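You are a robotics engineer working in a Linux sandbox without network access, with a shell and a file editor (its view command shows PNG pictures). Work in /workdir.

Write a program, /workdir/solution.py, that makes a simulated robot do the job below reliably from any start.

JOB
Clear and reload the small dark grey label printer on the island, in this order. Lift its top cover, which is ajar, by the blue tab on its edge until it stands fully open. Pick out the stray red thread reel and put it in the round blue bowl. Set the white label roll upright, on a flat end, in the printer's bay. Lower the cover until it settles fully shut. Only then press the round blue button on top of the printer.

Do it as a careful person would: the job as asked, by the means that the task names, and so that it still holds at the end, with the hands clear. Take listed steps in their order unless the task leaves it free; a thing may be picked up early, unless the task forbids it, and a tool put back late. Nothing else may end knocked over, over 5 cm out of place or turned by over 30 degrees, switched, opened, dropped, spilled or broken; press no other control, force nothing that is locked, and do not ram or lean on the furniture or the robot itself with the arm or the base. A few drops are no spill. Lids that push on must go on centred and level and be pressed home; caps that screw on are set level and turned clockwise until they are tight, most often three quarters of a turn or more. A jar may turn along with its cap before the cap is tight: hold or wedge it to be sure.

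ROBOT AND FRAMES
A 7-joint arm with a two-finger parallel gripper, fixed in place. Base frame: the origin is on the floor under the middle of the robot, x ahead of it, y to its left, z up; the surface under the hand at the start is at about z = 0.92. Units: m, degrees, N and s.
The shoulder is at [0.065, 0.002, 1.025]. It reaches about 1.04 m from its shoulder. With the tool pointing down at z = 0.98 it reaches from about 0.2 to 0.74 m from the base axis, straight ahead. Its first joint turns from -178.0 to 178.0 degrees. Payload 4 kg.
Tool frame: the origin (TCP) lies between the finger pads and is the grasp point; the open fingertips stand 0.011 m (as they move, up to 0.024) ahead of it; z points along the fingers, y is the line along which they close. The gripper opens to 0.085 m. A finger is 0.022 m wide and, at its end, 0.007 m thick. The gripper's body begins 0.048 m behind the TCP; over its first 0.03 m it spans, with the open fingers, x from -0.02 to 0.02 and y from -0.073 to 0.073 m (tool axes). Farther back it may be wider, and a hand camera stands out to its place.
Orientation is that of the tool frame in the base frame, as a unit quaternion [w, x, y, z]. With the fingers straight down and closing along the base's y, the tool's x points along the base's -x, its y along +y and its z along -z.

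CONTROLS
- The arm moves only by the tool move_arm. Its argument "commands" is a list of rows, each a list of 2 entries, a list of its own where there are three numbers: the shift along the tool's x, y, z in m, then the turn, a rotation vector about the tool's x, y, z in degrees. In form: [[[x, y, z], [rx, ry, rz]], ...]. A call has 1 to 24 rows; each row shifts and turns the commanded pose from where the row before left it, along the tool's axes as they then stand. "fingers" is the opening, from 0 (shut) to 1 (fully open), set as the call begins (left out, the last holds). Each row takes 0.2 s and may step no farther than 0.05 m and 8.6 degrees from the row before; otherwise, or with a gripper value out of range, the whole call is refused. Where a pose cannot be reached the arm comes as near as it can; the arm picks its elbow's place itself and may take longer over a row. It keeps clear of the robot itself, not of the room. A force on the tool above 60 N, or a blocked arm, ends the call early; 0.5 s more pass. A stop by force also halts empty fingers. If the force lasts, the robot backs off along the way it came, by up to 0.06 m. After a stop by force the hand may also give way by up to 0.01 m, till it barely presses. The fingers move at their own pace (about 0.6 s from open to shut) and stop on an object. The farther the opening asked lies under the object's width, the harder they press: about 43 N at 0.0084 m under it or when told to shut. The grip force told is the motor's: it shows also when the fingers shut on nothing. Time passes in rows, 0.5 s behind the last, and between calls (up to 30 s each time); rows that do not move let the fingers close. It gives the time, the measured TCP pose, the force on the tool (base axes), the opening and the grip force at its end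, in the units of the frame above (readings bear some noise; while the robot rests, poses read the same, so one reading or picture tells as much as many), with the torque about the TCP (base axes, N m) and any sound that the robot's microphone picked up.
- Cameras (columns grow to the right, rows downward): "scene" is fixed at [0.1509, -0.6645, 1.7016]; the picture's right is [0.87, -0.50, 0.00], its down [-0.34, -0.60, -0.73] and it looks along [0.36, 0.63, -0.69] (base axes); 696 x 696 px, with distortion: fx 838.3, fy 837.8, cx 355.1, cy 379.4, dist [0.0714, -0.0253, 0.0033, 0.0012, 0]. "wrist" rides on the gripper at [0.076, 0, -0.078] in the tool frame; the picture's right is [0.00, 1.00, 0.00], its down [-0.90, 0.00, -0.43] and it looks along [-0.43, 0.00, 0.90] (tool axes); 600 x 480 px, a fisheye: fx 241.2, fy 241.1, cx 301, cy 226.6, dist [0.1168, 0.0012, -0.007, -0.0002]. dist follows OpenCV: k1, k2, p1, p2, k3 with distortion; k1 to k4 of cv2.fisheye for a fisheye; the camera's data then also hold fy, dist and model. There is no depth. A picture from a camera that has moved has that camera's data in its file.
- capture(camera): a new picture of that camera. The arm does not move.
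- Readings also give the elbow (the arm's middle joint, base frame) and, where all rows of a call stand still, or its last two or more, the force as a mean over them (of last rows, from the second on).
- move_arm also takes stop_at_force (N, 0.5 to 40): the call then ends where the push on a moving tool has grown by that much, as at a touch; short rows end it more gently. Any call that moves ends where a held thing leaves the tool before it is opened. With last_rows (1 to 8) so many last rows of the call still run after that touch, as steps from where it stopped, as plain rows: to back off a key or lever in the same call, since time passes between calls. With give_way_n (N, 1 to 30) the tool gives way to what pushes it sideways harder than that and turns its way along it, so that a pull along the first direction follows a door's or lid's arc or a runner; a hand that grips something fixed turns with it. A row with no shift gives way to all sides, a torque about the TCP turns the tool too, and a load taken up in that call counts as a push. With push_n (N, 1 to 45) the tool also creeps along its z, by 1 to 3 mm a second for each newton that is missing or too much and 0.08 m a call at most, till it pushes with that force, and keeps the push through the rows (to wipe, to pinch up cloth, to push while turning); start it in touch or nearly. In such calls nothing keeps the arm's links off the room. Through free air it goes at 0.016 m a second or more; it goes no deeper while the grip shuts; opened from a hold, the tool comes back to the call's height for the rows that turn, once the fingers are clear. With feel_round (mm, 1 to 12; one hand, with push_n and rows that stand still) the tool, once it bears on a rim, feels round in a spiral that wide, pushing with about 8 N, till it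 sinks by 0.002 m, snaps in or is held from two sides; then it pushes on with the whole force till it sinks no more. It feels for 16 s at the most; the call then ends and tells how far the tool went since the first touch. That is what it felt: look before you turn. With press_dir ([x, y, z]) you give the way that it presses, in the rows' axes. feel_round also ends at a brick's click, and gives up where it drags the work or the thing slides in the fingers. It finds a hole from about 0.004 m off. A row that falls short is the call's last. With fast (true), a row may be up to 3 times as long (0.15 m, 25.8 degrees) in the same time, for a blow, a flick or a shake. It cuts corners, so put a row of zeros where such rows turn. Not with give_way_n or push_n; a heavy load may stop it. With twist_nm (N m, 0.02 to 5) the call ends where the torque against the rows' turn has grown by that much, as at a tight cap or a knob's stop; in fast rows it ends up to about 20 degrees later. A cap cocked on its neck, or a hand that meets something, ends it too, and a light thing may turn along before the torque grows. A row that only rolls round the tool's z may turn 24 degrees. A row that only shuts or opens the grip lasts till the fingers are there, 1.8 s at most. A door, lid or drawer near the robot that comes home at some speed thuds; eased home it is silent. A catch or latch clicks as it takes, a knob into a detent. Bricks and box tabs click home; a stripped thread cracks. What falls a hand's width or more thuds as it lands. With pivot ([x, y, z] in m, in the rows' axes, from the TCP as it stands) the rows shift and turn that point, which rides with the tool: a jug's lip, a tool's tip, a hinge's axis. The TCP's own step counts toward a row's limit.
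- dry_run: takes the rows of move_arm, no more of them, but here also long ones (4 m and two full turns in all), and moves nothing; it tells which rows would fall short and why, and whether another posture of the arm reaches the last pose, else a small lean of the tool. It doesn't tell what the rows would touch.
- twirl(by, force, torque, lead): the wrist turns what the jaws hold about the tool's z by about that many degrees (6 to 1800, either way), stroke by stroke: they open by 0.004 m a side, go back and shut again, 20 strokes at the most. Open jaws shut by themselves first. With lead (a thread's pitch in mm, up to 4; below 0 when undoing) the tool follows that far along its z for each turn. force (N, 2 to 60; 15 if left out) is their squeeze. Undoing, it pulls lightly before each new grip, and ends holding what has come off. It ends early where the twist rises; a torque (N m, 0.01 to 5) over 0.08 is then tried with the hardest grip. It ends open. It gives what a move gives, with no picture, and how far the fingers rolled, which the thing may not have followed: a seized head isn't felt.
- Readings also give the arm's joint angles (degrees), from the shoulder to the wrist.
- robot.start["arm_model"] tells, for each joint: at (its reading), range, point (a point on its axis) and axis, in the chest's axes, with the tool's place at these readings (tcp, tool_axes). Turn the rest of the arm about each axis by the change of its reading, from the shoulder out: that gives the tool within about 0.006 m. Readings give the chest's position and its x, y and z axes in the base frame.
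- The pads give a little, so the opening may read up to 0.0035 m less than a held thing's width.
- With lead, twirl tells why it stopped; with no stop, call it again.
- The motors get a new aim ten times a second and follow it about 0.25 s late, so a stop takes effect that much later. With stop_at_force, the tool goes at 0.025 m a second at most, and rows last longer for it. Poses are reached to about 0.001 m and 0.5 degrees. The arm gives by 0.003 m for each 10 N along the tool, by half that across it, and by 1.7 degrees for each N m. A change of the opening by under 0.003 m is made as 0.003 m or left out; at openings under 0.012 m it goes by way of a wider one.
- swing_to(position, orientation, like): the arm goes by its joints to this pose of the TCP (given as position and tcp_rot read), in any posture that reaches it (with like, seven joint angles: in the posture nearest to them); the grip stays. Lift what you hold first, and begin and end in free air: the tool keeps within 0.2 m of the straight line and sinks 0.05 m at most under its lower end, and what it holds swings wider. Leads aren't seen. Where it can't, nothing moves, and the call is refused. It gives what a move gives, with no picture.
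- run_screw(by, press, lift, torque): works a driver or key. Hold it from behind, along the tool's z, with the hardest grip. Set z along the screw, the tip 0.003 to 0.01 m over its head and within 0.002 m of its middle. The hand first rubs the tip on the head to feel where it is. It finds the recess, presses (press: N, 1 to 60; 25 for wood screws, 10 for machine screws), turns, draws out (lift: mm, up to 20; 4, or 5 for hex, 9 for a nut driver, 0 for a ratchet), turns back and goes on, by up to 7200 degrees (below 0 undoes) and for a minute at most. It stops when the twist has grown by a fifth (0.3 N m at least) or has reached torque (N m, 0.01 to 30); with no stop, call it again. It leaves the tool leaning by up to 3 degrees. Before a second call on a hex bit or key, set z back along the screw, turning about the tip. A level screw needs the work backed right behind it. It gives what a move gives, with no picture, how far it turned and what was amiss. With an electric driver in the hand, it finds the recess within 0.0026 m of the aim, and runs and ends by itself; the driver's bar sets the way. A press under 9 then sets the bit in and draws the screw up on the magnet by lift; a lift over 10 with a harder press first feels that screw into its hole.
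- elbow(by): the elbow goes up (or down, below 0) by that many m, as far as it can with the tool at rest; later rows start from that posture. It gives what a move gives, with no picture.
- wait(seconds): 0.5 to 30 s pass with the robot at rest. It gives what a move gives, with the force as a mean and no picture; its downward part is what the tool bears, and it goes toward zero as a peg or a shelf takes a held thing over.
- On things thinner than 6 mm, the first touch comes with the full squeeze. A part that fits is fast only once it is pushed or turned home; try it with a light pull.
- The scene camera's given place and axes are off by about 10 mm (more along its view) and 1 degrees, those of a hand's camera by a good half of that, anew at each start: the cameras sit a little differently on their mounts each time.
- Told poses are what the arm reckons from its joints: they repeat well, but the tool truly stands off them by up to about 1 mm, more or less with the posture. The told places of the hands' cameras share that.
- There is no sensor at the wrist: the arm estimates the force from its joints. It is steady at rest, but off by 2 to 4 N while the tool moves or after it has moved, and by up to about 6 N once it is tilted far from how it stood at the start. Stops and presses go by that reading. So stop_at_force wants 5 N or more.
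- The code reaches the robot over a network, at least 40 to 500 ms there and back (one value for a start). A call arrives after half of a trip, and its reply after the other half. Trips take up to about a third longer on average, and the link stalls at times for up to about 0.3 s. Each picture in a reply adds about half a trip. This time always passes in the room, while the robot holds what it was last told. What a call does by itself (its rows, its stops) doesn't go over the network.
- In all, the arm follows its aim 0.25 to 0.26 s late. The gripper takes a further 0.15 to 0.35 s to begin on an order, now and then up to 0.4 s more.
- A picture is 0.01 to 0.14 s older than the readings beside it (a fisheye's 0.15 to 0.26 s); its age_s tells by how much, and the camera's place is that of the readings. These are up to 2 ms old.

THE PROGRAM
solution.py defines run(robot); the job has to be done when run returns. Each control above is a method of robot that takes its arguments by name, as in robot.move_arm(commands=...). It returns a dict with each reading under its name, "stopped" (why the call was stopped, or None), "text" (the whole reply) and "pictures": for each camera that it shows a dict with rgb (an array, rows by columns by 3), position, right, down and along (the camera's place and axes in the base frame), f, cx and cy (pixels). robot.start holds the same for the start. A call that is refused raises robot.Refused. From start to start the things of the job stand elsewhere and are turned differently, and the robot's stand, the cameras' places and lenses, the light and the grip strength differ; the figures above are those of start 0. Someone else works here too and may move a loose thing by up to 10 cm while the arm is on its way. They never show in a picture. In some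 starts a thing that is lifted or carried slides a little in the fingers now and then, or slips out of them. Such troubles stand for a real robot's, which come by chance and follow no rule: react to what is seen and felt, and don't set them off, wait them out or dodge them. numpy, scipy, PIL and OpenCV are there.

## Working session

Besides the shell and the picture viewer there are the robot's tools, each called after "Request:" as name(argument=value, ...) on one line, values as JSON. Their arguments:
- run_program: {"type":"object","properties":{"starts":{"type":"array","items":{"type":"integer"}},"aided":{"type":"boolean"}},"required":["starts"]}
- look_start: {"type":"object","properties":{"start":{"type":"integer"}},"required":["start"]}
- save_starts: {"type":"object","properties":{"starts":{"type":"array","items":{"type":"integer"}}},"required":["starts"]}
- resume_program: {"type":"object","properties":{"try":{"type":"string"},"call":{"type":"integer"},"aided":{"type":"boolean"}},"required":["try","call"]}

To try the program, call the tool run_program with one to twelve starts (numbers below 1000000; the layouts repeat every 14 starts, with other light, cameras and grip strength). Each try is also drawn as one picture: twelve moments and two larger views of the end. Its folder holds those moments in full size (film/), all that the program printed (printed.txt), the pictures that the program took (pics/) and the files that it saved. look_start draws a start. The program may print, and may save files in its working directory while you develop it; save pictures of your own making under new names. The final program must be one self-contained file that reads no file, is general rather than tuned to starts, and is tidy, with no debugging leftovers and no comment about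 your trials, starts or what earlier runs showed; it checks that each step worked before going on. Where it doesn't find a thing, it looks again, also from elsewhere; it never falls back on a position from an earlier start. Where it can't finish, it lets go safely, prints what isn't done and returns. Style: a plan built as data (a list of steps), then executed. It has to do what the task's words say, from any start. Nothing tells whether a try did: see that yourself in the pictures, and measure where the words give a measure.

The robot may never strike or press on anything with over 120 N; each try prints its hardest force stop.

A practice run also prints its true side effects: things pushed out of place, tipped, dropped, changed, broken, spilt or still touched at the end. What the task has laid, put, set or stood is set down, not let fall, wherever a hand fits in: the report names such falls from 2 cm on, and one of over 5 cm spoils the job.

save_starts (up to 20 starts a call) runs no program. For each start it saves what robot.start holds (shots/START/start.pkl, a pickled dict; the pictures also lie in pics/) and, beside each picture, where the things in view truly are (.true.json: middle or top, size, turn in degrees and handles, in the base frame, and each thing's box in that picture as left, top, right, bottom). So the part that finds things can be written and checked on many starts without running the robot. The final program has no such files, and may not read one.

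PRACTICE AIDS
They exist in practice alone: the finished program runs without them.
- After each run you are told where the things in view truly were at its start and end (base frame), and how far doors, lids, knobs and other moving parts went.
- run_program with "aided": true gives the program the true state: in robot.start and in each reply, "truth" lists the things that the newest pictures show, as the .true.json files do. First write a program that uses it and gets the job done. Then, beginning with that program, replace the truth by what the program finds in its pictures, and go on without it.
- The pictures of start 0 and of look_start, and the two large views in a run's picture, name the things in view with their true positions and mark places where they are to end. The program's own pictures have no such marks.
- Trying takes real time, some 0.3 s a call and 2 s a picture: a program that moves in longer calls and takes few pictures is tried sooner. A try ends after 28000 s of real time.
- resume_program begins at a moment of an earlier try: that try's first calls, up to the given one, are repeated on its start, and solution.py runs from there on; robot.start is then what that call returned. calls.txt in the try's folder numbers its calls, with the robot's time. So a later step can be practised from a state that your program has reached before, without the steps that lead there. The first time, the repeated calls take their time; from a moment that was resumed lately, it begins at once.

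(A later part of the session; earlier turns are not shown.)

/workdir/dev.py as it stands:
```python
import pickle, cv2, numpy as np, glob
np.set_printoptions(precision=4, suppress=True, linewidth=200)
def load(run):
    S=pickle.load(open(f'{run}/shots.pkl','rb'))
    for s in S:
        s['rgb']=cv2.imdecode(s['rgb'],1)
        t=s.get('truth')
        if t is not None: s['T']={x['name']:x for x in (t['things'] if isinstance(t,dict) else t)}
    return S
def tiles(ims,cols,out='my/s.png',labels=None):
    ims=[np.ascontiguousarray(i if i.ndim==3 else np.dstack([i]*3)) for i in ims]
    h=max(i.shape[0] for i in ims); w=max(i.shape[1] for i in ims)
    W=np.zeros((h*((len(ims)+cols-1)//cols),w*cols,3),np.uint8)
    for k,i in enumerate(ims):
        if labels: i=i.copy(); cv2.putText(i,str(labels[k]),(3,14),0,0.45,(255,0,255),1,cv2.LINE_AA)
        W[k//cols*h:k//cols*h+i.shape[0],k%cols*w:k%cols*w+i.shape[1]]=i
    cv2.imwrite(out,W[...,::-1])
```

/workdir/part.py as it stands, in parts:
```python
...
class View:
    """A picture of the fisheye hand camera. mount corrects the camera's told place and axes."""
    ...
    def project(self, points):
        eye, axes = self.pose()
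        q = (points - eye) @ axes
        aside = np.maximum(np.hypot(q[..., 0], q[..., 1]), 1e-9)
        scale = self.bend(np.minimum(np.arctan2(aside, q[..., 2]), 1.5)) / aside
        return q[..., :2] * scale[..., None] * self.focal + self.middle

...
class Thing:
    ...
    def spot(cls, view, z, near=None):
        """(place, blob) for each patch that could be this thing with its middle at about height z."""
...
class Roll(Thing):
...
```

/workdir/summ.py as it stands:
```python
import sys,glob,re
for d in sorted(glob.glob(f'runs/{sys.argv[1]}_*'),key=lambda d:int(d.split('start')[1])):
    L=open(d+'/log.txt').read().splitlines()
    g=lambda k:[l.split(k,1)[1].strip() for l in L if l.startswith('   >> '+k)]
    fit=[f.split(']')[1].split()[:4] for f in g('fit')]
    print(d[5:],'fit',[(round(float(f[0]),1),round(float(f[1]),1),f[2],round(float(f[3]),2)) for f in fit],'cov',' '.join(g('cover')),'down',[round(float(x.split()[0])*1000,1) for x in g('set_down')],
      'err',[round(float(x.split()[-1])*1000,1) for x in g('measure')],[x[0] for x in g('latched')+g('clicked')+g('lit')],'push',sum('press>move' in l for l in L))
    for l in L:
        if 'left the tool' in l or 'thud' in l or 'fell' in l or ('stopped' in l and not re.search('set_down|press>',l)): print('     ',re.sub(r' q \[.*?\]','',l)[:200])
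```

Request:
run_program(starts=[60,61,62,63,64,65,66,67,68,69,70,71])

```text
start 60: the program ran to its end; ended at 443 s after 259 calls; force stops 0; side effects: none; picture: runs/008_start60/film.png
truly, at the start (base frame, m): printer lid middle [0.612, 0.04, 1.001], turned to 25.0 degrees (shut 0.0, open 110.0); red thread reel middle [0.607, 0.04, 0.952], turned 0.0 degrees; dessert coupe middle [0.449, -0.296, 0.948], turned 90.0 degrees; label roll middle [0.376, -0.438, 0.94], turned 86.0 degrees; print button middle [0.544, 0.01, 0.984], slid to -0.0 (shut 0.0, open 0.003); ejector knob middle [0.6, -0.106, 0.978], turned to 0.0 degrees (shut 0.0, open 360.0); module cover middle [0.604, -0.305, 0.972], turned to -0.0 degrees (shut 0.0, open 120.0); ice maker module middle [0.6, -0.22, 0.945], turned 90.0 degrees; right module screw middle [0.63, -0.272, 0.977], turned to -0.0 degrees (shut 0.0, open 1080.0); label printer middle [0.54, 0.04, 0.95], turned -90.0 degrees; left module screw middle [0.63, -0.338, 0.977], turned to -0.0 degrees (shut 0.0, open 1080.0); spare flare nut middle [0.329, -0.535, 0.932], turned -14.0 degrees; spare flare nut middle [0.361, -0.535, 0.932], turned 1.0 degrees; spare flare nut middle [0.392, -0.535, 0.932], turned -10.0 degrees
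truly, at the end (base frame, m): printer lid middle [0.664, 0.04, 1.022], turned to 109.7 degrees (shut 0.0, open 110.0); red thread reel middle [0.448, -0.293, 0.946], turned -48.0 degrees; dessert coupe middle [0.449, -0.296, 0.948], turned 90.0 degrees; label roll middle [0.376, -0.438, 0.94], turned 86.0 degrees; printer roll bay top [0.607, 0.04, 0.932], turned -90.0 degrees; print button middle [0.544, 0.01, 0.984], slid to -0.0 (shut 0.0, open 0.003); battery charger middle [0.6, 0.27, 0.94], turned -90.0 degrees; label printer middle [0.54, 0.04, 0.95], turned -90.0 degrees; spare battery middle [0.515, 0.4, 0.941], turned 0.0 degrees; label printer plug middle [0.778, 0.17, 0.99], turned -90.0 degrees; battery charger plug middle [0.778, 0.275, 0.99], turned -90.0 degrees; label printer cord middle [0.711, 0.135, 0.928]; battery charger cord middle [0.727, 0.279, 0.93]; heat gun middle [0.8, 0.445, 1.049], turned 90.0 degrees; heat gun trigger middle [0.8, 0.453, 1.054], slid to -0.0 (shut 0.0, open 0.007); new water filter middle [0.82, 0.04, 1.005], turned 0.0 degrees
truly, parts that move: printer lid turns from 0 (shut) to 110 (open) degrees: 25 at the start, 25 to 110 on the way, 109.7 at the end; print button slides from 0 (shut) to 3 (open) mm: -0 at the start, -0 to -0 on the way, -0 at the end; ejector knob turns from 0 (shut) to 360 (open) degrees: 0 at the start, 0 to 0 on the way, 0 at the end; module cover turns from 0 (shut) to 120 (open) degrees: -0 at the start, -0 to -0 on the way, -0 at the end; right module screw turns from 0 (shut) to 1080 (open) degrees: -0 at the start, -0 to -0 on the way, -0 at the end; left module screw turns from 0 (shut) to 1080 (open) degrees: -0 at the start, -0 to -0 on the way, -0 at the end; heat gun trigger slides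 from 0 (shut) to 7 (open) mm: -0 at the start, -0 to -0 on the way, -0 at the end
Trying to stand the roll in the bay: the roll is not in sight.
Trying to stand the roll in the bay: the roll is not in sight.
Trying to stand the roll in the bay: the roll is not in sight.
Trying to stand the roll in the bay: the roll is not in sight.
Trying to stand the roll in the bay: the roll is not in sight.
Trying to stand the roll in the bay: the roll is not in sight.
Trying to stand the roll in the bay: the arm fell short.
Not done: stand the roll in the bay; lower the cover until it is shut; press the button.

start 61: the program ran to its end; ended at 218 s after 132 calls; force stops 0; side effects: none; picture: runs/008_start61/film.png
truly, at the start (base frame, m): printer lid middle [0.612, 0.14, 1.001], turned to 25.0 degrees (shut 0.0, open 110.0); red thread reel middle [0.607, 0.14, 0.952], turned 0.0 degrees; dessert coupe middle [0.6, -0.32, 0.948], turned 0.0 degrees; label roll middle [0.481, -0.348, 0.94], turned 176.0 degrees; printer roll bay top [0.607, 0.14, 0.932], turned -90.0 degrees; print button middle [0.544, 0.11, 0.984], slid to -0.0 (shut 0.0, open 0.003); module cover middle [0.604, -0.205, 0.972], turned to -0.0 degrees (shut 0.0, open 120.0); ejector knob middle [0.6, -0.006, 0.978], turned to 0.0 degrees (shut 0.0, open 360.0); right module screw middle [0.63, -0.172, 0.977], turned to -0.0 degrees (shut 0.0, open 1080.0); ice maker module middle [0.6, -0.12, 0.945], turned 90.0 degrees; left module screw middle [0.63, -0.238, 0.977], turned to -0.0 degrees (shut 0.0, open 1080.0); spare flare nut middle [0.361, -0.435, 0.932], turned 1.0 degrees; spare flare nut middle [0.329, -0.435, 0.932], turned -14.0 degrees; spare flare nut middle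 [0.392, -0.435, 0.932], turned -10.0 degrees; label printer middle [0.54, 0.14, 0.95], turned -90.0 degrees; spare flare nut middle [0.361, -0.466, 0.932], turned -8.0 degrees
truly, at the end (base frame, m): printer lid middle [0.609, 0.14, 0.983], turned to -0.0 degrees (shut 0.0, open 110.0); red thread reel middle [0.598, -0.318, 0.946], turned -50.0 degrees; dessert coupe middle [0.6, -0.32, 0.948], turned 0.0 degrees; print button middle [0.545, 0.11, 0.984], slid to -0.0 (shut 0.0, open 0.003); label printer middle [0.541, 0.14, 0.95], turned -90.0 degrees; ejector knob middle [0.6, -0.006, 0.978], turned to 0.0 degrees (shut 0.0, open 360.0); label printer cord middle [0.711, 0.235, 0.928]; label printer plug middle [0.778, 0.27, 0.99], turned -90.0 degrees; new water filter middle [0.82, 0.14, 1.005], turned 0.0 degrees; new water filter middle [0.82, 0.07, 1.005], turned 0.0 degrees; battery charger middle [0.6, 0.37, 0.94], turned -90.0 degrees; new water filter middle [0.82, 0.0, 1.005], turned 0.0 degrees; battery charger plug middle [0.778, 0.375, 0.99], turned -90.0 degrees; ice maker module middle [0.6, -0.12, 0.945], turned 90.0 degrees; steel polish cap middle [0.82, -0.1, 1.142], turned -90.0 degrees; battery charger cord middle [0.727, 0.379, 0.93]
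truly, parts that move: printer lid turns from 0 (shut) to 110 (open) degrees: 25 at the start, -0 to 110 on the way, -0 at the end; print button slides from 0 (shut) to 3 (open) mm: -0 at the start, -0 to 1.7 on the way, -0 at the end; module cover turns from 0 (shut) to 120 (open) degrees: -0 at the start, -0 to -0 on the way, -0 at the end; ejector knob turns from 0 (shut) to 360 (open) degrees: 0 at the start, 0 to 0 on the way, 0 at the end; right module screw turns from 0 (shut) to 1080 (open) degrees: -0 at the start, -0 to -0 on the way, -0 at the end; left module screw turns from 0 (shut) to 1080 (open) degrees: -0 at the start, -0 to -0 on the way, -0 at the end

start 62: the program ran to its end; ended at 261 s after 154 calls; force stops 0; side effects: none; picture: runs/008_start62/film.png
truly, at the start (base frame, m): printer lid middle [0.562, 0.14, 1.001], turned to 25.0 degrees (shut 0.0, open 110.0); red thread reel middle [0.557, 0.14, 0.952], turned 0.0 degrees; dessert coupe middle [0.499, -0.326, 0.948], turned 90.0 degrees; label roll middle [0.25, -0.097, 0.94], turned 75.0 degrees; printer roll bay top [0.557, 0.14, 0.932], turned -90.0 degrees; print button middle [0.494, 0.11, 0.984], slid to -0.0 (shut 0.0, open 0.003); label printer middle [0.49, 0.14, 0.95], turned -90.0 degrees; ejector knob middle [0.55, -0.006, 0.978], turned to 0.0 degrees (shut 0.0, open 360.0); battery charger middle [0.55, 0.37, 0.94], turned -90.0 degrees; label printer cord middle [0.661, 0.235, 0.928]; label printer plug middle [0.728, 0.27, 0.99], turned -90.0 degrees; new water filter middle [0.77, 0.14, 1.005], turned 0.0 degrees; ice maker module middle [0.55, -0.12, 0.945], turned 90.0 degrees; new water filter middle [0.77, 0.07, 1.005], turned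 0.0 degrees; right module screw middle [0.58, -0.172, 0.977], turned to -0.0 degrees (shut 0.0, open 1080.0)
truly, at the end (base frame, m): printer lid middle [0.558, 0.14, 0.983], turned to -0.0 degrees (shut 0.0, open 110.0); red thread reel middle [0.499, -0.325, 0.946], turned -51.0 degrees; dessert coupe middle [0.499, -0.326, 0.948], turned 90.0 degrees; print button middle [0.494, 0.11, 0.984], slid to -0.0 (shut 0.0, open 0.003); label printer middle [0.49, 0.14, 0.95], turned -90.0 degrees; ejector knob middle [0.55, -0.006, 0.978], turned to 0.0 degrees (shut 0.0, open 360.0); label printer cord middle [0.661, 0.235, 0.928]; label printer plug middle [0.728, 0.27, 0.99], turned -90.0 degrees; new water filter middle [0.77, 0.14, 1.005], turned 0.0 degrees; new water filter middle [0.77, 0.07, 1.005], turned 0.0 degrees; battery charger middle [0.55, 0.37, 0.94], turned -90.0 degrees; new water filter middle [0.77, 0.0, 1.005], turned 0.0 degrees; battery charger plug middle [0.728, 0.375, 0.99], turned -90.0 degrees; steel polish cap middle [0.77, -0.1, 1.142], turned -90.0 degrees; ice maker module middle [0.55, -0.12, 0.945], turned 90.0 degrees; battery charger cord middle [0.677, 0.379, 0.93]
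truly, parts that move: printer lid turns from 0 (shut) to 110 (open) degrees: 25 at the start, -0 to 110 on the way, -0 at the end; print button slides from 0 (shut) to 3 (open) mm: -0 at the start, -0 to 2.1 on the way, -0 at the end; ejector knob turns from 0 (shut) to 360 (open) degrees: 0 at the start, 0 to 0 on the way, 0 at the end; right module screw turns from 0 (shut) to 1080 (open) degrees: -0 at the start, -0 to -0 on the way, -0 at the end; module cover turns from 0 (shut) to 120 (open) degrees: -0 at the start, -0 to -0 on the way, -0 at the end; left module screw turns from 0 (shut) to 1080 (open) degrees: -0 at the start, -0 to -0 on the way, -0 at the end; top island storage drawer slides from 0 (shut) to 455 (open) mm: 0 at the start, 0 to 0 on the way, 0 at the end
Trying to stand the roll in the bay: the roll is not where it was.

start 63: the program ran to its end; ended at 257 s after 132 calls; force stops 0; side effects: none; picture: runs/008_start63/film.png
truly, at the start (base frame, m): printer lid middle [0.562, 0.09, 1.001], turned to 25.0 degrees (shut 0.0, open 110.0); red thread reel middle [0.557, 0.09, 0.952], turned 0.0 degrees; dessert coupe middle [0.399, -0.334, 0.948], turned -1.0 degrees; label roll middle [0.236, -0.125, 0.94], turned 152.0 degrees; printer roll bay top [0.557, 0.09, 0.932], turned -90.0 degrees; print button middle [0.494, 0.06, 0.984], slid to -0.0 (shut 0.0, open 0.003); label printer middle [0.49, 0.09, 0.95], turned -90.0 degrees; ejector knob middle [0.55, -0.056, 0.978], turned to 0.0 degrees (shut 0.0, open 360.0); battery charger middle [0.55, 0.32, 0.94], turned -90.0 degrees; spare battery middle [0.465, 0.45, 0.941], turned 0.0 degrees; label printer cord middle [0.661, 0.185, 0.928]; label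 printer plug middle [0.728, 0.22, 0.99], turned -90.0 degrees; top island storage drawer middle [0.391, 0.138, 0.735], slid to 0.0 (shut 0.0, open 0.455)
truly, at the end (base frame, m): printer lid middle [0.559, 0.09, 0.983], turned to -0.0 degrees (shut 0.0, open 110.0); red thread reel middle [0.398, -0.332, 0.946], turned -59.0 degrees; dessert coupe middle [0.399, -0.334, 0.948], turned -1.0 degrees; print button middle [0.495, 0.06, 0.984], slid to -0.0 (shut 0.0, open 0.003); label printer middle [0.491, 0.09, 0.95], turned -90.0 degrees; ejector knob middle [0.55, -0.056, 0.978], turned to 0.0 degrees (shut 0.0, open 360.0); label printer cord middle [0.661, 0.185, 0.928]; label printer plug middle [0.728, 0.22, 0.99], turned -90.0 degrees; new water filter middle [0.77, 0.09, 1.005], turned 0.0 degrees; new water filter middle [0.77, 0.02, 1.005], turned 0.0 degrees; battery charger middle [0.55, 0.32, 0.94], turned -90.0 degrees; new water filter middle [0.77, -0.05, 1.005], turned 0.0 degrees; battery charger plug middle [0.728, 0.325, 0.99], turned -90.0 degrees; steel polish cap middle [0.77, -0.15, 1.142], turned -90.0 degrees; ice maker module middle [0.55, -0.17, 0.945], turned 90.0 degrees; battery charger cord middle [0.677, 0.329, 0.93]
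truly, parts that move: printer lid turns from 0 (shut) to 110 (open) degrees: 25 at the start, -0 to 110 on the way, -0 at the end; print button slides from 0 (shut) to 3 (open) mm: -0 at the start, -0 to 2.1 on the way, -0 at the end; ejector knob turns from 0 (shut) to 360 (open) degrees: 0 at the start, 0 to 0 on the way, 0 at the end; top island storage drawer slides from 0 (shut) to 455 (open) mm: 0 at the start, 0 to 0 on the way, 0 at the end; right module screw turns from 0 (shut) to 1080 (open) degrees: -0 at the start, -0 to -0 on the way, -0 at the end; module cover turns from 0 (shut) to 120 (open) degrees: -0 at the start, -0 to -0 on the way, -0 at the end; left module screw turns from 0 (shut) to 1080 (open) degrees: -0 at the start, -0 to -0 on the way, -0 at the end

start 64: the program ran to its end; ended at 288 s after 172 calls; force stops 0; side effects: none; picture: runs/008_start64/film.png
truly, at the start (base frame, m): printer lid middle [0.612, 0.04, 1.001], turned to 25.0 degrees (shut 0.0, open 110.0); red thread reel middle [0.607, 0.04, 0.952], turned 0.0 degrees; dessert coupe middle [0.6, -0.42, 0.948], turned 0.0 degrees; label roll middle [0.494, -0.305, 0.94], turned -163.0 degrees; printer roll bay top [0.607, 0.04, 0.932], turned -90.0 degrees; print button middle [0.544, 0.01, 0.984], slid to -0.0 (shut 0.0, open 0.003); label printer middle [0.54, 0.04, 0.95], turned -90.0 degrees; ejector knob middle [0.6, -0.106, 0.978], turned to 0.0 degrees (shut 0.0, open 360.0); ice maker module middle [0.6, -0.22, 0.945], turned 90.0 degrees; right module screw middle [0.63, -0.272, 0.977], turned to -0.0 degrees (shut 0.0, open 1080.0); module cover middle [0.604, -0.305, 0.972], turned to -0.0 degrees (shut 0.0, open 120.0);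 left module screw middle [0.63, -0.338, 0.977], turned to -0.0 degrees (shut 0.0, open 1080.0); battery charger middle [0.6, 0.27, 0.94], turned -90.0 degrees
truly, at the end (base frame, m): printer lid middle [0.608, 0.04, 0.983], turned to -0.0 degrees (shut 0.0, open 110.0); red thread reel middle [0.598, -0.417, 0.946], turned -44.0 degrees; dessert coupe middle [0.6, -0.42, 0.948], turned 0.0 degrees; print button middle [0.544, 0.01, 0.984], slid to -0.0 (shut 0.0, open 0.003); label printer middle [0.54, 0.04, 0.95], turned -90.0 degrees; ejector knob middle [0.6, -0.106, 0.978], turned to 0.0 degrees (shut 0.0, open 360.0); label printer cord middle [0.711, 0.135, 0.928]; new water filter middle [0.82, 0.04, 1.005], turned 0.0 degrees; new water filter middle [0.82, -0.03, 1.005], turned 0.0 degrees; battery charger middle [0.6, 0.27, 0.94], turned -90.0 degrees; new water filter middle [0.82, -0.1, 1.005], turned 0.0 degrees; battery charger plug middle [0.778, 0.275, 0.99], turned -90.0 degrees; ice maker module middle [0.6, -0.22, 0.945], turned 90.0 degrees; steel polish cap middle [0.82, -0.2, 1.142], turned -90.0 degrees; battery charger cord middle [0.727, 0.279, 0.93]; right module screw middle [0.63, -0.272, 0.977], turned to -0.0 degrees (shut 0.0, open 1080.0)
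truly, parts that move: printer lid turns from 0 (shut) to 110 (open) degrees: 25 at the start, -0 to 110 on the way, -0 at the end; print button slides from 0 (shut) to 3 (open) mm: -0 at the start, -0 to 1.8 on the way, -0 at the end; ejector knob turns from 0 (shut) to 360 (open) degrees: 0 at the start, 0 to 0 on the way, 0 at the end; right module screw turns from 0 (shut) to 1080 (open) degrees: -0 at the start, -0 to -0 on the way, -0 at the end; module cover turns from 0 (shut) to 120 (open) degrees: -0 at the start, -0 to -0 on the way, -0 at the end; left module screw turns from 0 (shut) to 1080 (open) degrees: -0 at the start, -0 to -0 on the way, -0 at the end; top island storage drawer slides from 0 (shut) to 455 (open) mm: 0 at the start, 0 to 0 on the way, 0 at the end
Trying to lift the cover fully open: the cover's tab is not in sight.

start 65: the program ran to its end; ended at 225 s after 132 calls; force stops 0; side effects: none; picture: runs/008_start65/film.png
truly, at the start (base frame, m): printer lid middle [0.562, 0.14, 1.001], turned to 25.0 degrees (shut 0.0, open 110.0); red thread reel middle [0.557, 0.14, 0.952], turned 0.0 degrees; dessert coupe middle [0.514, -0.342, 0.948], turned -87.0 degrees; label roll middle [0.189, -0.397, 0.94], turned 49.0 degrees; printer roll bay top [0.557, 0.14, 0.932], turned -90.0 degrees; print button middle [0.494, 0.11, 0.984], slid to -0.0 (shut 0.0, open 0.003); ejector knob middle [0.55, -0.006, 0.978], turned to 0.0 degrees (shut 0.0, open 360.0); label printer middle [0.49, 0.14, 0.95], turned -90.0 degrees; ice maker module middle [0.55, -0.12, 0.945], turned 90.0 degrees; right module screw middle [0.58, -0.172, 0.977], turned to -0.0 degrees (shut 0.0, open 1080.0); module cover middle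 [0.554, -0.205, 0.972], turned to -0.0 degrees (shut 0.0, open 120.0); left module screw middle [0.58, -0.238, 0.977], turned to -0.0 degrees (shut 0.0, open 1080.0); steel polish cap middle [0.77, -0.1, 1.142], turned -90.0 degrees; new water filter middle [0.77, 0.0, 1.005], turned 0.0 degrees; label printer cord middle [0.661, 0.235, 0.928]; new water filter middle [0.77, 0.07, 1.005], turned 0.0 degrees
truly, at the end (base frame, m): printer lid middle [0.559, 0.14, 0.983], turned to -0.0 degrees (shut 0.0, open 110.0); red thread reel middle [0.513, -0.341, 0.946], turned -51.0 degrees; dessert coupe middle [0.514, -0.342, 0.948], turned -87.0 degrees; print button middle [0.494, 0.11, 0.984], slid to -0.0 (shut 0.0, open 0.003); label printer middle [0.49, 0.14, 0.95], turned -90.0 degrees; ejector knob middle [0.55, -0.006, 0.978], turned to 0.0 degrees (shut 0.0, open 360.0); label printer cord middle [0.661, 0.235, 0.928]; label printer plug middle [0.728, 0.27, 0.99], turned -90.0 degrees; new water filter middle [0.77, 0.14, 1.005], turned 0.0 degrees; new water filter middle [0.77, 0.07, 1.005], turned 0.0 degrees; battery charger middle [0.55, 0.37, 0.94], turned -90.0 degrees; new water filter middle [0.77, 0.0, 1.005], turned 0.0 degrees; battery charger plug middle [0.728, 0.375, 0.99], turned -90.0 degrees; steel polish cap middle [0.77, -0.1, 1.142], turned -90.0 degrees; ice maker module middle [0.55, -0.12, 0.945], turned 90.0 degrees; right module screw middle [0.58, -0.172, 0.977], turned to -0.0 degrees (shut 0.0, open 1080.0)
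truly, parts that move: printer lid turns from 0 (shut) to 110 (open) degrees: 25 at the start, -0 to 110 on the way, -0 at the end; print button slides from 0 (shut) to 3 (open) mm: -0 at the start, -0 to 2.6 on the way, -0 at the end; ejector knob turns from 0 (shut) to 360 (open) degrees: 0 at the start, 0 to 0 on the way, 0 at the end; right module screw turns from 0 (shut) to 1080 (open) degrees: -0 at the start, -0 to -0 on the way, -0 at the end; module cover turns from 0 (shut) to 120 (open) degrees: -0 at the start, -0 to -0 on the way, -0 at the end; left module screw turns from 0 (shut) to 1080 (open) degrees: -0 at the start, -0 to -0 on the way, -0 at the end

start 66: the program ran to its end; ended at 248 s after 171 calls; force stops 0; side effects: none; picture: runs/008_start66/film.png
truly, at the start (base frame, m): printer lid middle [0.612, 0.14, 1.001], turned to 25.0 degrees (shut 0.0, open 110.0); red thread reel middle [0.607, 0.14, 0.952], turned 0.0 degrees; dessert coupe middle [0.6, -0.32, 0.948], turned 0.0 degrees; label roll middle [0.256, -0.274, 0.94], turned -179.0 degrees; print button middle [0.544, 0.11, 0.984], slid to -0.0 (shut 0.0, open 0.003); label printer middle [0.54, 0.14, 0.95], turned -90.0 degrees; ejector knob middle [0.6, -0.006, 0.978], turned to 0.0 degrees (shut 0.0, open 360.0); battery charger middle [0.6, 0.37, 0.94], turned -90.0 degrees; ice maker module middle [0.6, -0.12, 0.945], turned 90.0 degrees
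truly, at the end (base frame, m): printer lid middle [0.608, 0.14, 0.983], turned to -0.0 degrees (shut 0.0, open 110.0); red thread reel middle [0.597, -0.317, 0.946], turned -34.0 degrees; dessert coupe middle [0.6, -0.32, 0.948], turned 0.0 degrees; print button middle [0.544, 0.11, 0.984], slid to -0.0 (shut 0.0, open 0.003); label printer middle [0.54, 0.14, 0.95], turned -90.0 degrees; ejector knob middle [0.6, -0.006, 0.978], turned to 0.0 degrees (shut 0.0, open 360.0); label printer cord middle [0.711, 0.235, 0.928]; label printer plug middle [0.778, 0.27, 0.99], turned -90.0 degrees; new water filter middle [0.82, 0.14, 1.005], turned 0.0 degrees; new water filter middle [0.82, 0.07, 1.005], turned 0.0 degrees; battery charger middle [0.6, 0.37, 0.94], turned -90.0 degrees; new water filter middle [0.82, 0.0, 1.005], turned 0.0 degrees; battery charger plug middle [0.778, 0.375, 0.99], turned -90.0 degrees; steel polish cap middle [0.82, -0.1, 1.142], turned -90.0 degrees; ice maker module middle [0.6, -0.12, 0.945], turned 90.0 degrees; battery charger cord middle [0.727, 0.379, 0.93]
truly, parts that move: printer lid turns from 0 (shut) to 110 (open) degrees: 25 at the start, -0 to 110 on the way, -0 at the end; print button slides from 0 (shut) to 3 (open) mm: -0 at the start, -0 to 2.3 on the way, -0 at the end; ejector knob turns from 0 (shut) to 360 (open) degrees: 0 at the start, 0 to 0 on the way, 0 at the end; right module screw turns from 0 (shut) to 1080 (open) degrees: -0 at the start, -0 to -0 on the way, -0 at the end; module cover turns from 0 (shut) to 120 (open) degrees: -0 at the start, -0 to -0 on the way, -0 at the end; left module screw turns from 0 (shut) to 1080 (open) degrees: -0 at the start, -0 to -0 on the way, -0 at the end; top island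 storage drawer slides from 0 (shut) to 455 (open) mm: 0 at the start, 0 to 0 on the way, 0 at the end
Trying to stand the roll in the bay: the roll slipped out of the fingers.
Trying to stand the roll in the bay: the roll slipped out of the fingers.

start 67: the program ran to its end; ended at 223 s after 141 calls; force stops 0; side effects: none; picture: runs/008_start67/film.png
truly, at the start (base frame, m): printer lid middle [0.562, 0.09, 1.001], turned to 25.0 degrees (shut 0.0, open 110.0); red thread reel middle [0.557, 0.09, 0.952], turned 0.0 degrees; dessert coupe middle [0.512, -0.381, 0.948], turned -5.0 degrees; label roll middle [0.433, -0.273, 0.94], turned -142.0 degrees; print button middle [0.494, 0.06, 0.984], slid to -0.0 (shut 0.0, open 0.003); battery charger middle [0.55, 0.32, 0.94], turned -90.0 degrees; label printer middle [0.49, 0.09, 0.95], turned -90.0 degrees; spare battery middle [0.465, 0.45, 0.941], turned 0.0 degrees; label printer cord middle [0.661, 0.185, 0.928]; label printer plug middle [0.728, 0.22, 0.99], turned -90.0 degrees; battery charger plug middle [0.728, 0.325, 0.99], turned -90.0 degrees; battery charger cord middle [0.677, 0.329, 0.93]; ejector knob middle [0.55, -0.056, 0.978], turned to 0.0 degrees (shut 0.0, open 360.0); heat gun middle [0.75, 0.495, 1.049], turned 90.0 degrees; new water filter middle [0.77, 0.09, 1.005], turned 0.0 degrees
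truly, at the end (base frame, m): printer lid middle [0.559, 0.09, 0.983], turned to -0.0 degrees (shut 0.0, open 110.0); red thread reel middle [0.513, -0.379, 0.946], turned -42.0 degrees; dessert coupe middle [0.512, -0.381, 0.948], turned -5.0 degrees; print button middle [0.494, 0.06, 0.984], slid to -0.0 (shut 0.0, open 0.003); label printer middle [0.49, 0.09, 0.95], turned -90.0 degrees; ejector knob middle [0.55, -0.056, 0.978], turned to 0.0 degrees (shut 0.0, open 360.0); label printer cord middle [0.661, 0.185, 0.928]; label printer plug middle [0.728, 0.22, 0.99], turned -90.0 degrees; new water filter middle [0.77, 0.09, 1.005], turned 0.0 degrees; new water filter middle [0.77, 0.02, 1.005], turned 0.0 degrees; battery charger middle [0.55, 0.32, 0.94], turned -90.0 degrees; new water filter middle [0.77, -0.05, 1.005], turned 0.0 degrees; battery charger plug middle [0.728, 0.325, 0.99], turned -90.0 degrees; steel polish cap middle [0.77, -0.15, 1.142], turned -90.0 degrees; ice maker module middle [0.55, -0.17, 0.945], turned 90.0 degrees; battery charger cord middle [0.677, 0.329, 0.93]
truly, parts that move: printer lid turns from 0 (shut) to 110 (open) degrees: 25 at the start, -0 to 110 on the way, -0 at the end; print button slides from 0 (shut) to 3 (open) mm: -0 at the start, -0 to 2.7 on the way, -0 at the end; ejector knob turns from 0 (shut) to 360 (open) degrees: 0 at the start, 0 to 0 on the way, 0 at the end; right module screw turns from 0 (shut) to 1080 (open) degrees: -0 at the start, -0 to -0 on the way, -0 at the end; module cover turns from 0 (shut) to 120 (open) degrees: -0 at the start, -0 to -0 on the way, -0 at the end; left module screw turns from 0 (shut) to 1080 (open) degrees: -0 at the start, -0 to -0 on the way, -0 at the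 end
Trying to stand the roll in the bay: the roll is not where it was.

start 68: the program ran to its end; ended at 227 s after 138 calls; force stops 0; side effects: none; picture: runs/008_start68/film.png
truly, at the start (base frame, m): printer lid middle [0.562, 0.09, 1.001], turned to 25.0 degrees (shut 0.0, open 110.0); red thread reel middle [0.557, 0.09, 0.952], turned 0.0 degrees; dessert coupe middle [0.55, -0.37, 0.948], turned 0.0 degrees; label roll middle [0.373, -0.115, 0.94], turned -119.0 degrees; print button middle [0.494, 0.06, 0.984], slid to -0.0 (shut 0.0, open 0.003); label printer middle [0.49, 0.09, 0.95], turned -90.0 degrees; ejector knob middle [0.55, -0.056, 0.978], turned to 0.0 degrees (shut 0.0, open 360.0); battery charger middle [0.55, 0.32, 0.94], turned -90.0 degrees; label printer cord middle [0.661, 0.185, 0.928]; label printer plug middle [0.728, 0.22, 0.99], turned -90.0 degrees; ice maker module middle [0.55, -0.17, 0.945], turned 90.0 degrees; spare battery middle [0.465, 0.45, 0.941], turned 0.0 degrees; right module screw middle [0.58, -0.222, 0.977], turned to -0.0 degrees (shut 0.0, open 1080.0); new water filter middle [0.77, 0.09, 1.005], turned 0.0 degrees
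truly, at the end (base frame, m): printer lid middle [0.558, 0.09, 0.983], turned to -0.0 degrees (shut 0.0, open 110.0); red thread reel middle [0.549, -0.368, 0.946], turned -51.0 degrees; dessert coupe middle [0.55, -0.37, 0.948], turned 0.0 degrees; print button middle [0.494, 0.06, 0.984], slid to -0.0 (shut 0.0, open 0.003); label printer middle [0.49, 0.09, 0.95], turned -90.0 degrees; ejector knob middle [0.55, -0.056, 0.978], turned to 0.0 degrees (shut 0.0, open 360.0); label printer cord middle [0.661, 0.185, 0.928]; label printer plug middle [0.728, 0.22, 0.99], turned -90.0 degrees; new water filter middle [0.77, 0.09, 1.005], turned 0.0 degrees; new water filter middle [0.77, 0.02, 1.005], turned 0.0 degrees; battery charger middle [0.55, 0.32, 0.94], turned -90.0 degrees; new water filter middle [0.77, -0.05, 1.005], turned 0.0 degrees; battery charger plug middle [0.728, 0.325, 0.99], turned -90.0 degrees; steel polish cap middle [0.77, -0.15, 1.142], turned -90.0 degrees; ice maker module middle [0.55, -0.17, 0.945], turned 90.0 degrees; battery charger cord middle [0.677, 0.329, 0.93]
truly, parts that move: printer lid turns from 0 (shut) to 110 (open) degrees: 25 at the start, -0 to 110 on the way, -0 at the end; print button slides from 0 (shut) to 3 (open) mm: -0 at the start, -0 to 2.6 on the way, -0 at the end; ejector knob turns from 0 (shut) to 360 (open) degrees: 0 at the start, 0 to 0 on the way, 0 at the end; right module screw turns from 0 (shut) to 1080 (open) degrees: -0 at the start, -0 to -0 on the way, -0 at the end; module cover turns from 0 (shut) to 120 (open) degrees: -0 at the start, -0 to -0 on the way, -0 at the end; left module screw turns from 0 (shut) to 1080 (open) degrees: -0 at the start, -0 to -0 on the way, -0 at the end

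start 69: the program ran to its end; ended at 512 s after 326 calls; force stops 0; side effects: none; picture: runs/008_start69/film.png
truly, at the start (base frame, m): printer lid middle [0.612, 0.04, 1.001], turned to 25.0 degrees (shut 0.0, open 110.0); red thread reel middle [0.607, 0.04, 0.952], turned 0.0 degrees; dessert coupe middle [0.6, -0.42, 0.948], turned 0.0 degrees; label roll middle [0.311, -0.219, 0.94], turned -138.0 degrees; print button middle [0.544, 0.01, 0.984], slid to -0.0 (shut 0.0, open 0.003); label printer middle [0.54, 0.04, 0.95], turned -90.0 degrees; ejector knob middle [0.6, -0.106, 0.978], turned to 0.0 degrees (shut 0.0, open 360.0); ice maker module middle [0.6, -0.22, 0.945], turned 90.0 degrees; right module screw middle [0.63, -0.272, 0.977], turned to -0.0 degrees (shut 0.0, open 1080.0); module cover middle [0.604, -0.305, 0.972], turned to -0.0 degrees (shut 0.0, open 120.0); battery charger middle [0.6, 0.27, 0.94], turned -90.0 degrees; label printer cord middle [0.711, 0.135, 0.928]
truly, at the end (base frame, m): printer lid middle [0.664, 0.04, 1.022], turned to 108.5 degrees (shut 0.0, open 110.0); red thread reel middle [0.598, -0.418, 0.946], turned -44.0 degrees; dessert coupe middle [0.6, -0.42, 0.948], turned 0.0 degrees; label roll middle [0.311, -0.219, 0.94], turned -138.0 degrees; print button middle [0.544, 0.01, 0.984], slid to -0.0 (shut 0.0, open 0.003); spare battery middle [0.515, 0.4, 0.941], turned 0.0 degrees; battery charger middle [0.6, 0.27, 0.94], turned -90.0 degrees; label printer middle [0.54, 0.04, 0.95], turned -90.0 degrees
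truly, parts that move: printer lid turns from 0 (shut) to 110 (open) degrees: 25 at the start, 25 to 110 on the way, 108.5 at the end; print button slides from 0 (shut) to 3 (open) mm: -0 at the start, -0 to -0 on the way, -0 at the end; ejector knob turns from 0 (shut) to 360 (open) degrees: 0 at the start, 0 to 0 on the way, 0 at the end; right module screw turns from 0 (shut) to 1080 (open) degrees: -0 at the start, -0 to -0 on the way, -0 at the end; module cover turns from 0 (shut) to 120 (open) degrees: -0 at the start, -0 to -0 on the way, -0 at the end; left module screw turns from 0 (shut) to 1080 (open) degrees: -0 at the start, -0 to -0 on the way, -0 at the end; heat gun trigger slides from 0 (shut) to 7 (open) mm: -0 at the start, -0 to -0 on the way, -0 at the end
Trying to stand the roll in the bay: the roll is not in sight.
Trying to stand the roll in the bay: the roll is not in sight.
Trying to stand the roll in the bay: the roll is not in sight.
Trying to stand the roll in the bay: the roll is not in sight.
Trying to stand the roll in the bay: the arm fell short.
Trying to stand the roll in the bay: the roll is not in sight.
Trying to stand the roll in the bay: the roll is not in sight.
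Not done: stand the roll in the bay; lower the cover until it is shut; press the button.

start 70: the program ran to its end; ended at 240 s after 132 calls; force stops 0; side effects: none; picture: runs/008_start70/film.png
truly, at the start (base frame, m): printer lid middle [0.562, 0.09, 1.001], turned to 25.0 degrees (shut 0.0, open 110.0); red thread reel middle [0.557, 0.09, 0.952], turned 0.0 degrees; dessert coupe middle [0.55, -0.37, 0.948], turned 0.0 degrees; label roll middle [0.212, -0.228, 0.94], turned -171.0 degrees; printer roll bay top [0.557, 0.09, 0.932], turned -90.0 degrees; print button middle [0.494, 0.06, 0.984], slid to -0.0 (shut 0.0, open 0.003); module cover middle [0.554, -0.255, 0.972], turned to -0.0 degrees (shut 0.0, open 120.0); left module screw middle [0.58, -0.288, 0.977], turned to -0.0 degrees (shut 0.0, open 1080.0); spare flare nut middle [0.342, -0.485, 0.932], turned -10.0 degrees; spare flare nut middle [0.311, -0.485, 0.932], turned 1.0 degrees; spare flare nut middle [0.279, -0.485, 0.932], turned -14.0 degrees; right module screw middle [0.58, -0.222, 0.977], turned to -0.0 degrees (shut 0.0, open 1080.0); wire nut middle [0.463, -0.481, 0.937], turned -12.0 degrees; spare flare nut middle [0.341, -0.515, 0.932], turned 4.0 degrees; spare flare nut middle [0.311, -0.516, 0.932], turned -8.0 degrees; wire nut middle [0.484, -0.481, 0.937], turned 5.0 degrees
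truly, at the end (base frame, m): printer lid middle [0.558, 0.09, 0.983], turned to -0.0 degrees (shut 0.0, open 110.0); red thread reel middle [0.548, -0.37, 0.946], turned -51.0 degrees; dessert coupe middle [0.55, -0.37, 0.948], turned 0.0 degrees; label roll middle [0.555, 0.09, 0.952], turned -102.0 degrees; print button middle [0.494, 0.06, 0.984], slid to -0.0 (shut 0.0, open 0.003); label printer middle [0.49, 0.09, 0.95], turned -90.0 degrees; ejector knob middle [0.55, -0.056, 0.978], turned to 0.0 degrees (shut 0.0, open 360.0); label printer cord middle [0.661, 0.185, 0.928]; label printer plug middle [0.728, 0.22, 0.99], turned -90.0 degrees; new water filter middle [0.77, 0.09, 1.005], turned 0.0 degrees; new water filter middle [0.77, 0.02, 1.005], turned 0.0 degrees; battery charger middle [0.55, 0.32, 0.94], turned -90.0 degrees; new water filter middle [0.77, -0.05, 1.005], turned 0.0 degrees; battery charger plug middle [0.728, 0.325, 0.99], turned -90.0 degrees; steel polish cap middle [0.77, -0.15, 1.142], turned -90.0 degrees; ice maker module middle [0.55, -0.17, 0.945], turned 90.0 degrees
truly, parts that move: printer lid turns from 0 (shut) to 110 (open) degrees: 25 at the start, -0 to 110 on the way, -0 at the end; print button slides from 0 (shut) to 3 (open) mm: -0 at the start, -0 to 2.2 on the way, -0 at the end; module cover turns from 0 (shut) to 120 (open) degrees: -0 at the start, -0 to -0 on the way, -0 at the end; left module screw turns from 0 (shut) to 1080 (open) degrees: -0 at the start, -0 to -0 on the way, -0 at the end; right module screw turns from 0 (shut) to 1080 (open) degrees: -0 at the start, -0 to -0 on the way, -0 at the end; ejector knob turns from 0 (shut) to 360 (open) degrees: 0 at the start, 0 to 0 on the way,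 0 at the end

start 71: the program ran to its end; ended at 244 s after 130 calls; force stops 0; side effects: none; picture: runs/008_start71/film.png
truly, at the start (base frame, m): printer lid middle [0.612, 0.09, 1.001], turned to 25.0 degrees (shut 0.0, open 110.0); red thread reel middle [0.607, 0.09, 0.952], turned 0.0 degrees; dessert coupe middle [0.6, -0.37, 0.948], turned 0.0 degrees; label roll middle [0.503, -0.337, 0.94], turned -170.0 degrees; printer roll bay top [0.607, 0.09, 0.932], turned -90.0 degrees; print button middle [0.544, 0.06, 0.984], slid to -0.0 (shut 0.0, open 0.003); spare flare nut middle [0.329, -0.485, 0.932], turned -14.0 degrees; spare flare nut middle [0.361, -0.485, 0.932], turned 1.0 degrees; spare flare nut middle [0.392, -0.485, 0.932], turned -10.0 degrees; spare flare nut middle [0.331, -0.515, 0.932], turned 12.0 degrees; spare flare nut middle [0.361, -0.516, 0.932], turned -8.0 degrees; spare flare nut middle [0.391, -0.515, 0.932], turned 4.0 degrees; spare flare nut middle [0.33, -0.547, 0.932], turned -14.0 degrees; module cover middle [0.604, -0.255, 0.972], turned to -0.0 degrees (shut 0.0, open 120.0); flare nut bin middle [0.39, -0.53, 0.937], turned 0.0 degrees; spare flare nut middle [0.361, -0.545, 0.932], turned 11.0 degrees
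truly, at the end (base frame, m): printer lid middle [0.608, 0.09, 0.983], turned to -0.0 degrees (shut 0.0, open 110.0); red thread reel middle [0.6, -0.368, 0.946], turned -39.0 degrees; dessert coupe middle [0.6, -0.37, 0.948], turned 0.0 degrees; print button middle [0.544, 0.06, 0.984], slid to -0.0 (shut 0.0, open 0.003); label printer middle [0.54, 0.09, 0.95], turned -90.0 degrees; ejector knob middle [0.6, -0.056, 0.978], turned to 0.0 degrees (shut 0.0, open 360.0); label printer cord middle [0.711, 0.185, 0.928]; label printer plug middle [0.778, 0.22, 0.99], turned -90.0 degrees; new water filter middle [0.82, 0.09, 1.005], turned 0.0 degrees; new water filter middle [0.82, 0.02, 1.005], turned 0.0 degrees; battery charger middle [0.6, 0.32, 0.94], turned -90.0 degrees; new water filter middle [0.82, -0.05, 1.005], turned 0.0 degrees; battery charger plug middle [0.778, 0.325, 0.99], turned -90.0 degrees; steel polish cap middle [0.82, -0.15, 1.142], turned -90.0 degrees; ice maker module middle [0.6, -0.17, 0.945], turned 90.0 degrees; battery charger cord middle [0.727, 0.329, 0.93]
truly, parts that move: printer lid turns from 0 (shut) to 110 (open) degrees: 25 at the start, -0 to 110 on the way, -0 at the end; print button slides from 0 (shut) to 3 (open) mm: -0 at the start, -0 to 2.3 on the way, -0 at the end; module cover turns from 0 (shut) to 120 (open) degrees: -0 at the start, -0 to -0 on the way, -0 at the end; ejector knob turns from 0 (shut) to 360 (open) degrees: 0 at the start, 0 to 0 on the way, 0 at the end; right module screw turns from 0 (shut) to 1080 (open) degrees: -0 at the start, -0 to -0 on the way, -0 at the end; left module screw turns from 0 (shut) to 1080 (open) degrees: -0 at the start, -0 to -0 on the way, -0 at the end
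```

```bash
cd /workdir; python summ.py 008 | cut -c1-260
cat > t_roll.py <<'E'
from dev import *
from part import *
ims=[];labs=[]
for st,c in ((60,(0.376,-0.438,0.96)),(69,(0.311,-0.219,0.96)),(61,(0.481,-0.348,0.96))):
    S=[s for s in load(f'runs/008_start{st}') if 'roll_to_bay' in s['tag']]
    c=np.array(c); S=sorted(S[:8],key=lambda s:np.linalg.norm(s['position']-c))[:4]
    for s in S:
        v=View(s,np.zeros(6)); u=v.project(c).astype(int)
        im=np.pad(s['rgb'],((40,40),(40,40),(0,0)))[u[1]:u[1]+80,u[0]:u[0]+80]
        ims.append(cv2.resize(im,None,fx=3,fy=3,interpolation=cv2.INTER_NEAREST)); labs.append(f"{st} {len(Roll.spot(v,0.94,c))}")
tiles(ims,4,labels=labs)
E
python t_roll.py
```

```text
008_start60 fit [(-0.3, 24.9, '8', 0.59)] cov 109.5 down [1.2] err [0.6] [] push 0
         >> Trying to stand the roll in the bay: the arm fell short.
008_start61 fit [(0.0, 25.2, '8', 0.43)] cov 109.25 109.5 15.75 0.75 down [-0.8, 0.3] err [0.5, 1.3, 0.9] ['T', 'T', 'T'] push 2
008_start62 fit [(-0.6, 25.0, '8', 0.43)] cov 108.75 109.0 15.25 1.5 down [-0.3, -0.7] err [0.4, 0.8, 1.1, 0.7] ['T', 'T', 'T'] push 2
008_start63 fit [(-0.3, 25.0, '8', 0.39)] cov 109.25 109.5 16.0 1.0 down [0.7, 1.8] err [0.6, 0.8, 0.6] ['T', 'T', 'T'] push 2
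008_start64 fit [(-0.4, 24.5, '8', 0.4), (0.0, 109.7, '6', 0.79)] cov None None None 110.5 110.5 15.25 1.75 down [-0.8, 1.6] err [0.8, 1.4, 1.1] ['T', 'T', 'T'] push 2
008_start65 fit [(-0.1, 25.1, '8', 0.48)] cov 108.25 108.5 16.0 0.75 down [-0.6, -0.6] err [0.5, 1.3, 1.2] ['T', 'T', 'T'] push 2
008_start66 fit [(0.1, 25.3, '8', 0.43)] cov 108.0 108.0 14.75 -0.5 down [-1.3, 4.4] err [0.5, 1.3, 1.2, 1.5, 1.1] ['T', 'T', 'T'] push 2
      #88 roll_to_bay>pick>rise>fly 6 t 123.3 [0.2546, -0.273, 1.0806] F [-0.5, -0.7, -2.5] gap 0.0325 0.1 stopped in row 6: the held thing left the tool; the commande
      #106 roll_to_bay>carry>travel>fly 16 t 149.5 [0.3426, -0.1645, 1.0798] F [-1.7, -1.2, -0.5] gap 0.0348 0.1 heard: thud | stopped in row 5: the held thing left the tool; the commande
008_start67 fit [(-0.2, 25.2, '8', 0.35)] cov 109.0 109.0 16.5 1.25 down [0.4, 0.3] err [0.5, 1.2, 1.1, 0.9] ['T', 'T', 'T'] push 2
008_start68 fit [(-0.4, 25.1, '8', 0.36)] cov 108.5 108.5 14.75 1.5 down [0.7, 1.5] err [0.6, 1.2, 1.1] ['T', 'T', 'T'] push 2
008_start69 fit [(-0.4, 25.2, '8', 0.41)] cov 109.0 down [1.7] err [0.7, 2.0, 1.9, 2.0, 2.0, 1.9, 1.9, 1.9, 2.0, 2.0, 2.0, 1.9, 1.9, 2.0] [] push 0
         >> Trying to stand the roll in the bay: the arm fell short.
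008_start70 fit [(-0.2, 25.2, '8', 0.36)] cov 108.75 108.75 15.25 -0.25 down [0.4, 0.8] err [0.5, 0.9, 0.8] ['T', 'T', 'T'] push 2
008_start71 fit [(-0.2, 25.2, '8', 0.41)] cov 109.0 108.75 15.0 1.5 down [-0.2, 3.2] err [0.5, 1.2, 0.9] ['T', 'T', 'T'] push 2Traceback (most recent call last):
  File "/workdir/t_roll.py", line 10, in <module>
    ims.append(cv2.resize(im,None,fx=3,fy=3,interpolation=cv2.INTER_NEAREST)); labs.append(f"{st} {len(Roll.spot(v,0.94,c))}")
               ~~~~~~~~~~^^^^^^^^^^^^^^^^^^^^^^^^^^^^^^^^^^^^^^^^^^^^^^^^^^^
cv2.error: OpenCV(4.12.0) /io/opencv/modules/imgproc/src/resize.cpp:4208: error: (-215:Assertion failed) !ssize.empty() in function 'resize'
```

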